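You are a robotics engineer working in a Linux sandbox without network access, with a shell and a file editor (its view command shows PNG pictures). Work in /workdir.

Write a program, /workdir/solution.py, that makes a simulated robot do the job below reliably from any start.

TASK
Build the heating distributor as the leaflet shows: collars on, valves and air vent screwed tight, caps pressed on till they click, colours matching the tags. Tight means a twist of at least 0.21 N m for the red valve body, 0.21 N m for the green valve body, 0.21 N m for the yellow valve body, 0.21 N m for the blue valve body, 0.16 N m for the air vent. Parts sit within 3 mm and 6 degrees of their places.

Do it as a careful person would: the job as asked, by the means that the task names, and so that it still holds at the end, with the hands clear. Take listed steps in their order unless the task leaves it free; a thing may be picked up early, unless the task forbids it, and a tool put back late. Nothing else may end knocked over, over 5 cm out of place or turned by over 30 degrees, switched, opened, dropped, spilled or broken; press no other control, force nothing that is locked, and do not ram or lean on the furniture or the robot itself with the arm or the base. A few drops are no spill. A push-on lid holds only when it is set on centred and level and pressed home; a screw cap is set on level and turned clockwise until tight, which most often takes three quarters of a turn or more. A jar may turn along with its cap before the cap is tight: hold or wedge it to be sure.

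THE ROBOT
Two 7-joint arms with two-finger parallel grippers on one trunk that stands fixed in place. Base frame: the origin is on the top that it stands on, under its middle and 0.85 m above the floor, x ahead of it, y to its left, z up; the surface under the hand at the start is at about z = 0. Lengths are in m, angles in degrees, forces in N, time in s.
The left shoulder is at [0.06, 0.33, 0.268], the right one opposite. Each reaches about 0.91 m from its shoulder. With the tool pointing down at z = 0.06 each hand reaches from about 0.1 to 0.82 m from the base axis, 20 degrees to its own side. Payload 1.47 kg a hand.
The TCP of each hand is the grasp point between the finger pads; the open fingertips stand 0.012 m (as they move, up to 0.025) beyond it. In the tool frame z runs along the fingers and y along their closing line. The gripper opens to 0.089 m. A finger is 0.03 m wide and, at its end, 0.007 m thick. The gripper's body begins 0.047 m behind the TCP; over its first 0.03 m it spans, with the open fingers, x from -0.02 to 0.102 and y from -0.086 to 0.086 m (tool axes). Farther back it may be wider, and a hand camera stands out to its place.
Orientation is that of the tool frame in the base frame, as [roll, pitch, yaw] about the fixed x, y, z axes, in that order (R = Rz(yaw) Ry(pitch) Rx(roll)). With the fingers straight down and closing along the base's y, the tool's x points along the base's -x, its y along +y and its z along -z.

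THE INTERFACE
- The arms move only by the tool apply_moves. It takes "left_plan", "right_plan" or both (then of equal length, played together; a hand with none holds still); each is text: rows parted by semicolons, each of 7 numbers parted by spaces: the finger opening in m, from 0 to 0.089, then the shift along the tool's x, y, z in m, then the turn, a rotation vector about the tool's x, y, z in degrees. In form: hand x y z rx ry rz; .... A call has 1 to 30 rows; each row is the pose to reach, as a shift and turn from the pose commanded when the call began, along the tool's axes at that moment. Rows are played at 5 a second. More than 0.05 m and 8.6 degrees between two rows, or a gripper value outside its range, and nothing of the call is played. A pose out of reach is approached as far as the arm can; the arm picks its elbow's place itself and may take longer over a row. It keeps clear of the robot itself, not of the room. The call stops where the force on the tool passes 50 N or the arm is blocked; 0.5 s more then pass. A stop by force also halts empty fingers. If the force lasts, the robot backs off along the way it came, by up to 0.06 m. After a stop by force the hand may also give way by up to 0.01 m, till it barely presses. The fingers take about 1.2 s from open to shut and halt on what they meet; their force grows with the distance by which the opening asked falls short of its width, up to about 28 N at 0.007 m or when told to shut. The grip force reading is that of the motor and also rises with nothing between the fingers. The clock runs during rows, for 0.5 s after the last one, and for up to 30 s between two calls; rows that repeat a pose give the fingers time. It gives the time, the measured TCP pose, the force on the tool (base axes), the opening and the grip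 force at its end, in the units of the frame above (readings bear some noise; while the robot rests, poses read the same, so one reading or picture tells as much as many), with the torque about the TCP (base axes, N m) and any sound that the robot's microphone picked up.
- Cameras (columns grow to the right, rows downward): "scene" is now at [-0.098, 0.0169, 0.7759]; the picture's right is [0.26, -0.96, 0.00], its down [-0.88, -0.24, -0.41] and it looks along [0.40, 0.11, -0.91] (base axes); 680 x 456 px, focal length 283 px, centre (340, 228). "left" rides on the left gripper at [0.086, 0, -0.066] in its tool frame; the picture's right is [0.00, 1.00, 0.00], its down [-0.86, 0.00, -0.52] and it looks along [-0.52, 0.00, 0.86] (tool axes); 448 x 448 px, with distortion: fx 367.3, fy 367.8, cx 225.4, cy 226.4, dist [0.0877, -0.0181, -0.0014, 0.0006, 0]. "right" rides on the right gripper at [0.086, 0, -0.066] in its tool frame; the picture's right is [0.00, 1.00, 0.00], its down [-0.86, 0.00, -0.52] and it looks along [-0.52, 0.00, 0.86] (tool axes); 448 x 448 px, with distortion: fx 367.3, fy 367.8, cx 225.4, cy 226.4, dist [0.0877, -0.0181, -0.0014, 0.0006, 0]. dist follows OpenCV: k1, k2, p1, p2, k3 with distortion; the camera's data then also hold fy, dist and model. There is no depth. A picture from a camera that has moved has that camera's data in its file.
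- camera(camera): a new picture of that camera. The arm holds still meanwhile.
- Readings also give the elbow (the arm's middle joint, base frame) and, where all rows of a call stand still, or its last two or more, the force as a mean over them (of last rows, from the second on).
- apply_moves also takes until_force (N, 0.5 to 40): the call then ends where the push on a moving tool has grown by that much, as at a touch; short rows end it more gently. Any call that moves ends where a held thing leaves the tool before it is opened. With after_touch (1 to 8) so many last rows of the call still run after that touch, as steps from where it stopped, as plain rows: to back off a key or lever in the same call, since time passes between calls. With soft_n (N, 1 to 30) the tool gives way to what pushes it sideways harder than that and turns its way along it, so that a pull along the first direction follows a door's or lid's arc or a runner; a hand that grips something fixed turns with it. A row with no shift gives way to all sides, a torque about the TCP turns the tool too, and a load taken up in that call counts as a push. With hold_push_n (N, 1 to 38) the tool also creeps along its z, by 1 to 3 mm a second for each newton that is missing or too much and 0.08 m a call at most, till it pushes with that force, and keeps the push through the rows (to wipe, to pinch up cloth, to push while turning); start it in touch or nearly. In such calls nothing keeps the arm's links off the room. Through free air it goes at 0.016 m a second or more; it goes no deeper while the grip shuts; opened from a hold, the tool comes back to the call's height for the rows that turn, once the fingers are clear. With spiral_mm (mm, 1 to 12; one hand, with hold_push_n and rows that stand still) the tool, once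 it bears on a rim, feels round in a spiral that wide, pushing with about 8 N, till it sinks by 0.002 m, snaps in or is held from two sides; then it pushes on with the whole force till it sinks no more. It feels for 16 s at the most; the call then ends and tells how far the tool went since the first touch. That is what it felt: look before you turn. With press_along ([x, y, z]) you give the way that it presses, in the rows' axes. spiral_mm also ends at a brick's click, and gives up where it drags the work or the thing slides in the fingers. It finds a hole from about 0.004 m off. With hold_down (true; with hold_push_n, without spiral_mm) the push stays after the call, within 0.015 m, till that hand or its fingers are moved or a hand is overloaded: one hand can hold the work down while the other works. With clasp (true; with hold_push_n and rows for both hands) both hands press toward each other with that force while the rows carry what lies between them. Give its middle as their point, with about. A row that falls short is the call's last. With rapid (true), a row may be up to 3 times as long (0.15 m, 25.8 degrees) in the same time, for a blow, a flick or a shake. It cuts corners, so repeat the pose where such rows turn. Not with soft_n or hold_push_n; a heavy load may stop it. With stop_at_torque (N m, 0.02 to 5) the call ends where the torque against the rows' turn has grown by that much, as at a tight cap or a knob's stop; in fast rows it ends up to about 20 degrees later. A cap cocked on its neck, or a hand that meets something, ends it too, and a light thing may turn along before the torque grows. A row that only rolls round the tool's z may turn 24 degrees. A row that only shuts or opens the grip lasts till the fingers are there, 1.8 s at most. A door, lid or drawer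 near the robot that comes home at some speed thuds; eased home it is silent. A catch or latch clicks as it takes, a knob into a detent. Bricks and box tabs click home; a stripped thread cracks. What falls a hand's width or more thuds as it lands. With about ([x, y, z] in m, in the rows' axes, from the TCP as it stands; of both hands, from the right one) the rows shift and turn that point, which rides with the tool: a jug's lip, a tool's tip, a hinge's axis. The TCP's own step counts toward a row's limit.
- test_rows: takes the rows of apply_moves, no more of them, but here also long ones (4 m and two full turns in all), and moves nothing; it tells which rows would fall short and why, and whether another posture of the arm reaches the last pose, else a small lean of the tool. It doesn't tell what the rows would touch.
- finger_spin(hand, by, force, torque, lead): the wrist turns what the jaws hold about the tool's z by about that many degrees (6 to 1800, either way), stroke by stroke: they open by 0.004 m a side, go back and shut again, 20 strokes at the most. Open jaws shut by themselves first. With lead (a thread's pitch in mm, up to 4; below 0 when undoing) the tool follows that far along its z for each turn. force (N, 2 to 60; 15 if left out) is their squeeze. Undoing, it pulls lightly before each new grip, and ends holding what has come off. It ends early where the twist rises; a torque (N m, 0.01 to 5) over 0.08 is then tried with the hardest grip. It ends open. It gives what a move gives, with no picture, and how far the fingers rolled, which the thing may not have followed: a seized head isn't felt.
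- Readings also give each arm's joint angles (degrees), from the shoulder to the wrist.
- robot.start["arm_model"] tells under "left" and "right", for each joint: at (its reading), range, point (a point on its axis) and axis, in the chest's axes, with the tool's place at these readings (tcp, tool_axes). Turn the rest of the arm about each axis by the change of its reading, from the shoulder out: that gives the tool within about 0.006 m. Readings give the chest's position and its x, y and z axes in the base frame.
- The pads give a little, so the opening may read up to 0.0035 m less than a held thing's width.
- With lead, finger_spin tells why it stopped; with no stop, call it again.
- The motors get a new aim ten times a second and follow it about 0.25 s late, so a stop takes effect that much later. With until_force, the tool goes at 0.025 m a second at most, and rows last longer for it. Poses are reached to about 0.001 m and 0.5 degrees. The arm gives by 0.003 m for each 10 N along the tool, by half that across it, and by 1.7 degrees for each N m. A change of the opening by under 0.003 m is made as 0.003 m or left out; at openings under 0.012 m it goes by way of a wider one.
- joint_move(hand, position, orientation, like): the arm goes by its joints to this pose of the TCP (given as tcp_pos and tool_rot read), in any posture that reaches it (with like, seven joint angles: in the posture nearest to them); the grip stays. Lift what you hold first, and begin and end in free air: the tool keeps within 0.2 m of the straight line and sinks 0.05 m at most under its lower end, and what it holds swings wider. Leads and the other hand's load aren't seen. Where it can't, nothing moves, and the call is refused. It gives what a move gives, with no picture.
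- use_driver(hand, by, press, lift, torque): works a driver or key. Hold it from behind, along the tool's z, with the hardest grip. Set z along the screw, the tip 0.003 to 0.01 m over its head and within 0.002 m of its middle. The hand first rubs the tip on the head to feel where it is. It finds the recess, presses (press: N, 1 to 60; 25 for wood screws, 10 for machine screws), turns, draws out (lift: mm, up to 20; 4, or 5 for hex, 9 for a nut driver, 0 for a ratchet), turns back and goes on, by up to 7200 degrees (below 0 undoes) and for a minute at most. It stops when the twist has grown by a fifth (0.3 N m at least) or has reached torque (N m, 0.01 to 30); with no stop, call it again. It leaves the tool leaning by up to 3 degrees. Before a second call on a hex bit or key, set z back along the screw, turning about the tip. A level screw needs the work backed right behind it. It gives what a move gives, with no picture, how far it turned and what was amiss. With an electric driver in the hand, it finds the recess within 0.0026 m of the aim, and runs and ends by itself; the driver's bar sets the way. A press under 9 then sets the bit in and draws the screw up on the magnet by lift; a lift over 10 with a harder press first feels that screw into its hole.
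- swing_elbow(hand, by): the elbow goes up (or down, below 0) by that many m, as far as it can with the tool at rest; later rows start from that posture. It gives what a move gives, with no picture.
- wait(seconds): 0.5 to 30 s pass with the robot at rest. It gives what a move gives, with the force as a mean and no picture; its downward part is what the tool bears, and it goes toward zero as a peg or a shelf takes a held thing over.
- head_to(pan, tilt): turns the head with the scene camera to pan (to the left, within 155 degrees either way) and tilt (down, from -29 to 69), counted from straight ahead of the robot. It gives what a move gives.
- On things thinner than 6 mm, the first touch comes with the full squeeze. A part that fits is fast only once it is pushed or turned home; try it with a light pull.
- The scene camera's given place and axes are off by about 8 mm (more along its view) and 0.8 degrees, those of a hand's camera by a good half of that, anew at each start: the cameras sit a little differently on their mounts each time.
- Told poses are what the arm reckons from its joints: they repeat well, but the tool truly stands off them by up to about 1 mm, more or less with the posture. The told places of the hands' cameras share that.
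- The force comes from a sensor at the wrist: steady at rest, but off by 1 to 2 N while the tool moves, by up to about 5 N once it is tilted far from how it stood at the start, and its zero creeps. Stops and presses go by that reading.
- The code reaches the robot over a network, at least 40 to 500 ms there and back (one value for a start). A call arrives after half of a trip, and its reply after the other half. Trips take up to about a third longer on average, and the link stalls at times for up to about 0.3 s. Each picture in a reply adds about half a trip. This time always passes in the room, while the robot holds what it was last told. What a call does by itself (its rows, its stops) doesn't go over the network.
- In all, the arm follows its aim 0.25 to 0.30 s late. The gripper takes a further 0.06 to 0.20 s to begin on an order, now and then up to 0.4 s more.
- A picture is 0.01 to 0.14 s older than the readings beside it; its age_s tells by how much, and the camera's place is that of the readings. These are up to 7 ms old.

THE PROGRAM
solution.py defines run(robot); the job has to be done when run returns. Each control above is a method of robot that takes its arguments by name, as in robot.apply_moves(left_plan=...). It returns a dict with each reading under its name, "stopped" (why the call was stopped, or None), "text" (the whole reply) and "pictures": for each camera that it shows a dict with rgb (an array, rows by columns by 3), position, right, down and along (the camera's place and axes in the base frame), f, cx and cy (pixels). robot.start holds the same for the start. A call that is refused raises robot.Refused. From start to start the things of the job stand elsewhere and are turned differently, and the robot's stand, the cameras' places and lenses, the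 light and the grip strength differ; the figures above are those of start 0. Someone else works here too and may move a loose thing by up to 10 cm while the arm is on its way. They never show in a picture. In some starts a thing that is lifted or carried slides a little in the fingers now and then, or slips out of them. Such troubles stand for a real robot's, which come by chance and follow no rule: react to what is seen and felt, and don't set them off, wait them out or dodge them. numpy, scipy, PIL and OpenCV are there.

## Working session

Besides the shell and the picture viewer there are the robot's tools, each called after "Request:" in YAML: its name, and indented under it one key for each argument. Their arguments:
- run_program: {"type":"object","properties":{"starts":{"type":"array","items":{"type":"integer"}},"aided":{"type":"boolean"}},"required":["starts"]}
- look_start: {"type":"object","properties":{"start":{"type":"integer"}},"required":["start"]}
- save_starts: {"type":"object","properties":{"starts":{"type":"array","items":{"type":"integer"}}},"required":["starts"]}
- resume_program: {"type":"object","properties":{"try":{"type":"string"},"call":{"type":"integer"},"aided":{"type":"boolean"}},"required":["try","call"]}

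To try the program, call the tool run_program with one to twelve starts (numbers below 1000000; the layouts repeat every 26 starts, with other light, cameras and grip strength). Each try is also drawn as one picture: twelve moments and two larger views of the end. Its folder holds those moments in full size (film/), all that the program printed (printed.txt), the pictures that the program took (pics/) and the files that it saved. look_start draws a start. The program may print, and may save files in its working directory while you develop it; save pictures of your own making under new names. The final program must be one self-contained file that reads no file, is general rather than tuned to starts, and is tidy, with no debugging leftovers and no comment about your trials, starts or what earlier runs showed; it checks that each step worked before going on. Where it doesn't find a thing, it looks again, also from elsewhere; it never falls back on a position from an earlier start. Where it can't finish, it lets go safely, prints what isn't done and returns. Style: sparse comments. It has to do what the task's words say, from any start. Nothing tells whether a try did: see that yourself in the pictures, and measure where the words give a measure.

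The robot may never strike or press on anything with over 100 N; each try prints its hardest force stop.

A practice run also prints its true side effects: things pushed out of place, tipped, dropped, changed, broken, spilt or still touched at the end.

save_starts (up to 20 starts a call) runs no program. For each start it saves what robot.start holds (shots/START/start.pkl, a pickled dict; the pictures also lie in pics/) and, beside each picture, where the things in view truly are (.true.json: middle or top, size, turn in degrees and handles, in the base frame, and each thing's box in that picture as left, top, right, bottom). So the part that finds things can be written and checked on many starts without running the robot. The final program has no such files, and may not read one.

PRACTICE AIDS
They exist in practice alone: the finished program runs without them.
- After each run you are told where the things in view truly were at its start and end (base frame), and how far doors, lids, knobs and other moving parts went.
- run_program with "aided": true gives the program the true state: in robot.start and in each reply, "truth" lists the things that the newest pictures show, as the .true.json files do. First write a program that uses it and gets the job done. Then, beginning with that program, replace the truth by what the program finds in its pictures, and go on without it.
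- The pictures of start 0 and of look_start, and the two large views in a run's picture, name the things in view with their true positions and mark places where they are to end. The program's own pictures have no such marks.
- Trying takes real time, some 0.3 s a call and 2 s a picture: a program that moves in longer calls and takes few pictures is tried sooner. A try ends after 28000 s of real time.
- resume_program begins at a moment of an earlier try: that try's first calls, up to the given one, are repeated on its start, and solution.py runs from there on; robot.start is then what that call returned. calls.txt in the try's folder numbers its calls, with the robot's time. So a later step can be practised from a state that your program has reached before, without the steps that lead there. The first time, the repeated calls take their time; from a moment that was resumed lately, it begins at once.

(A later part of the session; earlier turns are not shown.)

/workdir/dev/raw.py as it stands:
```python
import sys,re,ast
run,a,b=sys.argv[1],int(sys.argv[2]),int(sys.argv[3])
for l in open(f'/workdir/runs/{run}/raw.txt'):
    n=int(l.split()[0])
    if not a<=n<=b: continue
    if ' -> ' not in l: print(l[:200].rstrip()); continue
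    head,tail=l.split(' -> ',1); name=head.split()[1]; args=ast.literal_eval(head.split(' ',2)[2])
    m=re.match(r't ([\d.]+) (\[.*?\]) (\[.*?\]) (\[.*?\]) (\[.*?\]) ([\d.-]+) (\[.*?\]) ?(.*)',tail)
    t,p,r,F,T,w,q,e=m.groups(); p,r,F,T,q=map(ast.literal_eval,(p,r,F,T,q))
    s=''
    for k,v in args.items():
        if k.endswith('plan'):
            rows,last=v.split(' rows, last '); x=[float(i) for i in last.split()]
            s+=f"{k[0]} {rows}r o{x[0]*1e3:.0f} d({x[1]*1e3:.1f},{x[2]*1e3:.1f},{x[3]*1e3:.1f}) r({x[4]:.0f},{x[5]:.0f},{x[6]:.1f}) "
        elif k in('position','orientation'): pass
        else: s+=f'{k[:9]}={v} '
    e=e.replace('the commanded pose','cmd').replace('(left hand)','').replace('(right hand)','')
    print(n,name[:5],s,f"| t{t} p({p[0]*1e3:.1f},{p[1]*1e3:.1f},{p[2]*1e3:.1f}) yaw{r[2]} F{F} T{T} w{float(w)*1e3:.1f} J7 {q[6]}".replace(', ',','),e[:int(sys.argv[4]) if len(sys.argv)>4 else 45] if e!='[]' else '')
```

Request:
run_program:
  starts: [388508,803106,35887]
  aided: true

```text
start 388508: the program ran to its end; ended at 881 s after 367 calls; force stops 0; side effects: none; picture: runs/035_start388508/film.png
truly, at the start (base frame, m): distributor bar middle [0.255, 0.067, 0.044], turned 163.0 degrees; seal collar middle [0.248, 0.527, 0.009], turned -101.0 degrees; seal collar middle [0.228, 0.382, 0.009], turned -65.0 degrees; seal collar middle [0.21, 0.329, 0.009], turned -101.0 degrees; red valve body middle [0.301, 0.38, 0.028], turned -101.0 degrees; red valve cap middle [0.213, -0.276, 0.017], turned -80.0 degrees; green valve body middle [0.344, 0.49, 0.018], turned 119.0 degrees; green valve cap middle [0.272, -0.28, 0.017], turned 91.0 degrees; yellow valve body middle [0.308, 0.305, 0.018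], turned -79.0 degrees; yellow valve cap middle [0.337, -0.296, 0.017], turned 42.0 degrees; blue valve body middle [0.286, 0.464, 0.018], turned 143.0 degrees; blue valve cap middle [0.311, -0.197, 0.017], turned -102.0 degrees; air vent middle [0.251, -0.134, 0.019], turned -88.0 degrees; camping stove knob middle [0.435, -0.07, 0.05], turned to 0.0 degrees (shut 0.0, open 150.0); canister lever middle [0.429, -0.013, 0.062], turned to 0.0 degrees (shut 0.0, open 45.0); canister cover middle [0.598, -0.07, 0.083], turned to -0.0 degrees (shut 0.0, open 88.0)
truly, at the end (base frame, m): distributor bar middle [0.255, 0.067, 0.044], turned 163.0 degrees; seal collar middle [0.248, 0.527, 0.009], turned -101.0 degrees; seal collar middle [0.269, 0.142, 0.005], turned 164.0 degrees; seal collar middle [0.344, 0.218, 0.005], turned -125.0 degrees; seal collar middle [0.27, 0.218, 0.005], turned -142.0 degrees; red valve body middle [0.296, 0.393, 0.028], turned 100.0 degrees; red valve cap middle [0.32, -0.134, 0.017], turned -60.0 degrees; green valve body middle [0.246, 0.418, 0.018], turned 60.0 degrees; green valve cap middle [0.273, -0.28, 0.017], turned 91.0 degrees; yellow valve body middle [0.25, 0.345, 0.018], turned -41.0 degrees; yellow valve cap middle [0.337, -0.295, 0.017], turned 42.0 degrees; blue valve body middle [0.195, 0.219, 0.014], turned 24.0 degrees; blue valve cap middle [0.295, -0.209, 0.017], turned -82.0 degrees; air vent middle [0.245, -0.157, 0.019], turned -167.0 degrees; leaflet middle [0.285, -0.627, 0.133], turned -92.0 degrees; rice cooker cancel button middle [0.49, 0.501, 0.075], slid to -0.0 (shut 0.0, open 0.003)
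truly, parts that move: camping stove knob turns from 0 (shut) to 150 (open) degrees: 0 at the start, 0 to 0 on the way, 0 at the end; canister lever turns from 0 (shut) to 45 (open) degrees: 0 at the start, 0 to 0 on the way, 0 at the end; canister cover turns from 0 (shut) to 88 (open) degrees: -0 at the start, -0 to -0 on the way, -0 at the end; rice cooker cancel button slides from 0 (shut) to 3 (open) mm: -0 at the start, -0 to -0 on the way, -0 at the end; kitchen scale tare button slides from 0 (shut) to 2 (open) mm: -0 at the start, -0 to -0 on the way, -0 at the end; rice cooker cook button slides from 0 (shut) to 3 (open) mm: -0 at the start, -0 to -0 on the way, -0 at the end
Not done: collar, collar, collar, collar, red valve, green valve, yellow valve, blue valve, air vent, red cap, green cap, yellow cap, blue cap

start 803106: the program ran to its end; ended at 801 s after 318 calls; force stops 0; side effects: none; picture: runs/035_start803106/film.png
truly, at the start (base frame, m): distributor bar middle [0.258, 0.04, 0.044], turned -33.0 degrees; seal collar middle [0.266, 0.511, 0.009], turned -102.0 degrees; seal collar middle [0.309, 0.32, 0.009], turned -129.0 degrees; seal collar middle [0.226, 0.393, 0.009], turned 174.0 degrees; seal collar middle [0.235, 0.318, 0.009], turned 83.0 degrees; red valve body middle [0.336, 0.371, 0.028], turned -90.0 degrees; red valve cap middle [0.27, -0.324, 0.017], turned 4.0 degrees; green valve body middle [0.352, 0.489, 0.018], turned 29.0 degrees; green valve cap middle [0.216, -0.356, 0.017], turned 167.0 degrees; yellow valve body middle [0.366, 0.307, 0.018], turned -95.0 degrees; yellow valve cap middle [0.323, -0.358, 0.017], turned 101.0 degrees; blue valve body middle [0.322, 0.425, 0.018],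 turned -105.0 degrees; blue valve cap middle [0.311, -0.21, 0.017], turned 128.0 degrees; air vent middle [0.215, -0.209, 0.019], turned -48.0 degrees; rice cooker cook button middle [0.49, 0.379, 0.075], slid to -0.0 (shut 0.0, open 0.003); canister lever middle [0.429, -0.063, 0.062], turned to 0.0 degrees (shut 0.0, open 45.0)
truly, at the end (base frame, m): distributor bar middle [0.258, 0.04, 0.044], turned -33.0 degrees; seal collar middle [0.266, 0.511, 0.009], turned -102.0 degrees; seal collar middle [0.295, 0.142, 0.005], turned -168.0 degrees; seal collar middle [0.226, 0.393, 0.009], turned 174.0 degrees; seal collar middle [0.235, 0.318, 0.009], turned 83.0 degrees; red valve body middle [0.246, -0.059, 0.024], turned -170.0 degrees; red valve cap middle [0.295, -0.281, 0.017], turned 26.0 degrees; green valve body middle [0.29, 0.3, 0.018], turned 111.0 degrees; green valve cap middle [0.216, -0.356, 0.017], turned 167.0 degrees; yellow valve body middle [0.313, 0.317, 0.018], turned -159.0 degrees; yellow valve cap middle [0.323, -0.358, 0.017], turned 101.0 degrees; blue valve body middle [0.324, 0.428, 0.018], turned -105.0 degrees; blue valve cap middle [0.295, -0.208, 0.017], turned 127.0 degrees; air vent middle [0.293, -0.108, 0.015], turned 33.0 degrees; leaflet middle [0.235, -0.685, 0.133], turned -89.0 degrees; rice cooker cancel button middle [0.49, 0.451, 0.075], slid to -0.0 (shut 0.0, open 0.003)
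truly, parts that move: rice cooker cook button slides from 0 (shut) to 3 (open) mm: -0 at the start, -0 to -0 on the way, -0 at the end; canister lever turns from 0 (shut) to 45 (open) degrees: 0 at the start, 0 to 0 on the way, 0 at the end; rice cooker cancel button slides from 0 (shut) to 3 (open) mm: -0 at the start, -0 to -0 on the way, -0 at the end; camping stove knob turns from 0 (shut) to 150 (open) degrees: 0 at the start, 0 to 0 on the way, 0 at the end; kitchen scale tare button slides from 0 (shut) to 2 (open) mm: -0 at the start, -0 to -0 on the way, -0 at the end; rice cooker lid turns from 0 (shut) to 92 (open) degrees: -0 at the start, -0 to -0 on the way, -0 at the end; canister cover turns from 0 (shut) to 88 (open) degrees: -0 at the start, -0 to -0 on the way, -0 at the end
Not done: collar, collar, collar, collar, red valve, green valve, yellow valve, blue valve, air vent, red cap, green cap, yellow cap, blue cap

start 35887: the program ran to its end; ended at 681 s after 291 calls; force stops 0; side effects: none; picture: runs/035_start35887/film.png
truly, at the start (base frame, m): distributor bar middle [0.248, 0.022, 0.044], turned -32.0 degrees; seal collar middle [0.241, 0.482, 0.009], turned 7.0 degrees; seal collar middle [0.251, 0.434, 0.009], turned -91.0 degrees; seal collar middle [0.25, 0.367, 0.009], turned -91.0 degrees; seal collar middle [0.249, 0.3, 0.009], turned -91.0 degrees; red valve body middle [0.327, 0.354, 0.018], turned 135.0 degrees; red valve cap middle [0.285, -0.183, 0.017], turned -116.0 degrees; green valve body middle [0.344, 0.399, 0.018], turned -106.0 degrees; green valve cap middle [0.27, -0.259, 0.017], turned -143.0 degrees; yellow valve body middle [0.25, 0.526, 0.018], turned 86.0 degrees; yellow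 valve cap middle [0.205, -0.245, 0.017], turned -25.0 degrees; blue valve body middle [0.297, 0.407, 0.018], turned 90.0 degrees; blue valve cap middle [0.29, -0.393, 0.017], turned 20.0 degrees; air vent middle [0.293, -0.341, 0.019], turned 108.0 degrees; canister lever middle [0.429, -0.063, 0.062], turned to 0.0 degrees (shut 0.0, open 45.0); camping stove knob middle [0.435, -0.12, 0.05], turned to 0.0 degrees (shut 0.0, open 150.0)
truly, at the end (base frame, m): distributor bar middle [0.248, 0.022, 0.044], turned -32.0 degrees; seal collar middle [0.241, 0.482, 0.009], turned 7.0 degrees; seal collar middle [0.296, 0.145, 0.005], turned -131.0 degrees; seal collar middle [0.246, 0.196, 0.005], turned -91.0 degrees; seal collar middle [0.347, 0.196, 0.005], turned -30.0 degrees; red valve body middle [0.327, 0.318, 0.018], turned -108.0 degrees; red valve cap middle [0.295, -0.203, 0.017], turned -135.0 degrees; green valve body middle [0.271, 0.348, 0.018], turned 34.0 degrees; green valve cap middle [0.27, -0.259, 0.017], turned -143.0 degrees; yellow valve body middle [0.25, 0.526, 0.018], turned 89.0 degrees; yellow valve cap middle [0.205, -0.245, 0.017], turned -25.0 degrees; blue valve body middle [0.296, 0.421, 0.018], turned 70.0 degrees; blue valve cap middle [0.296, -0.328, 0.017], turned 0.0 degrees; air vent middle [0.297, 0.095, 0.015], turned -17.0 degrees; leaflet middle [0.263, -0.67, 0.133], turned -91.0 degrees; rice cooker cancel button middle [0.49, 0.451, 0.075], slid to -0.0 (shut 0.0, open 0.003)
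truly, parts that move: canister lever turns from 0 (shut) to 45 (open) degrees: 0 at the start, 0 to 0 on the way, 0 at the end; camping stove knob turns from 0 (shut) to 150 (open) degrees: 0 at the start, 0 to 0 on the way, 0 at the end; lid lock handle turns from 0 (shut) to 90 (open) degrees: 0 at the start, 0 to 0 on the way, 0 at the end; rice cooker cancel button slides from 0 (shut) to 3 (open) mm: -0 at the start, -0 to -0 on the way, -0 at the end; kitchen scale tare button slides from 0 (shut) to 2 (open) mm: -0 at the start, -0 to -0 on the way, -0 at the end; rice cooker cook button slides from 0 (shut) to 3 (open) mm: -0 at the start, -0 to -0 on the way, -0 at the end; canister cover turns from 0 (shut) to 88 (open) degrees: -0 at the start, -0 to -0 on the way, -0 at the end
Not done: collar, collar, collar, collar, red valve, green valve, yellow valve, blue valve, air vent, red cap, green cap, yellow cap, blue cap
```

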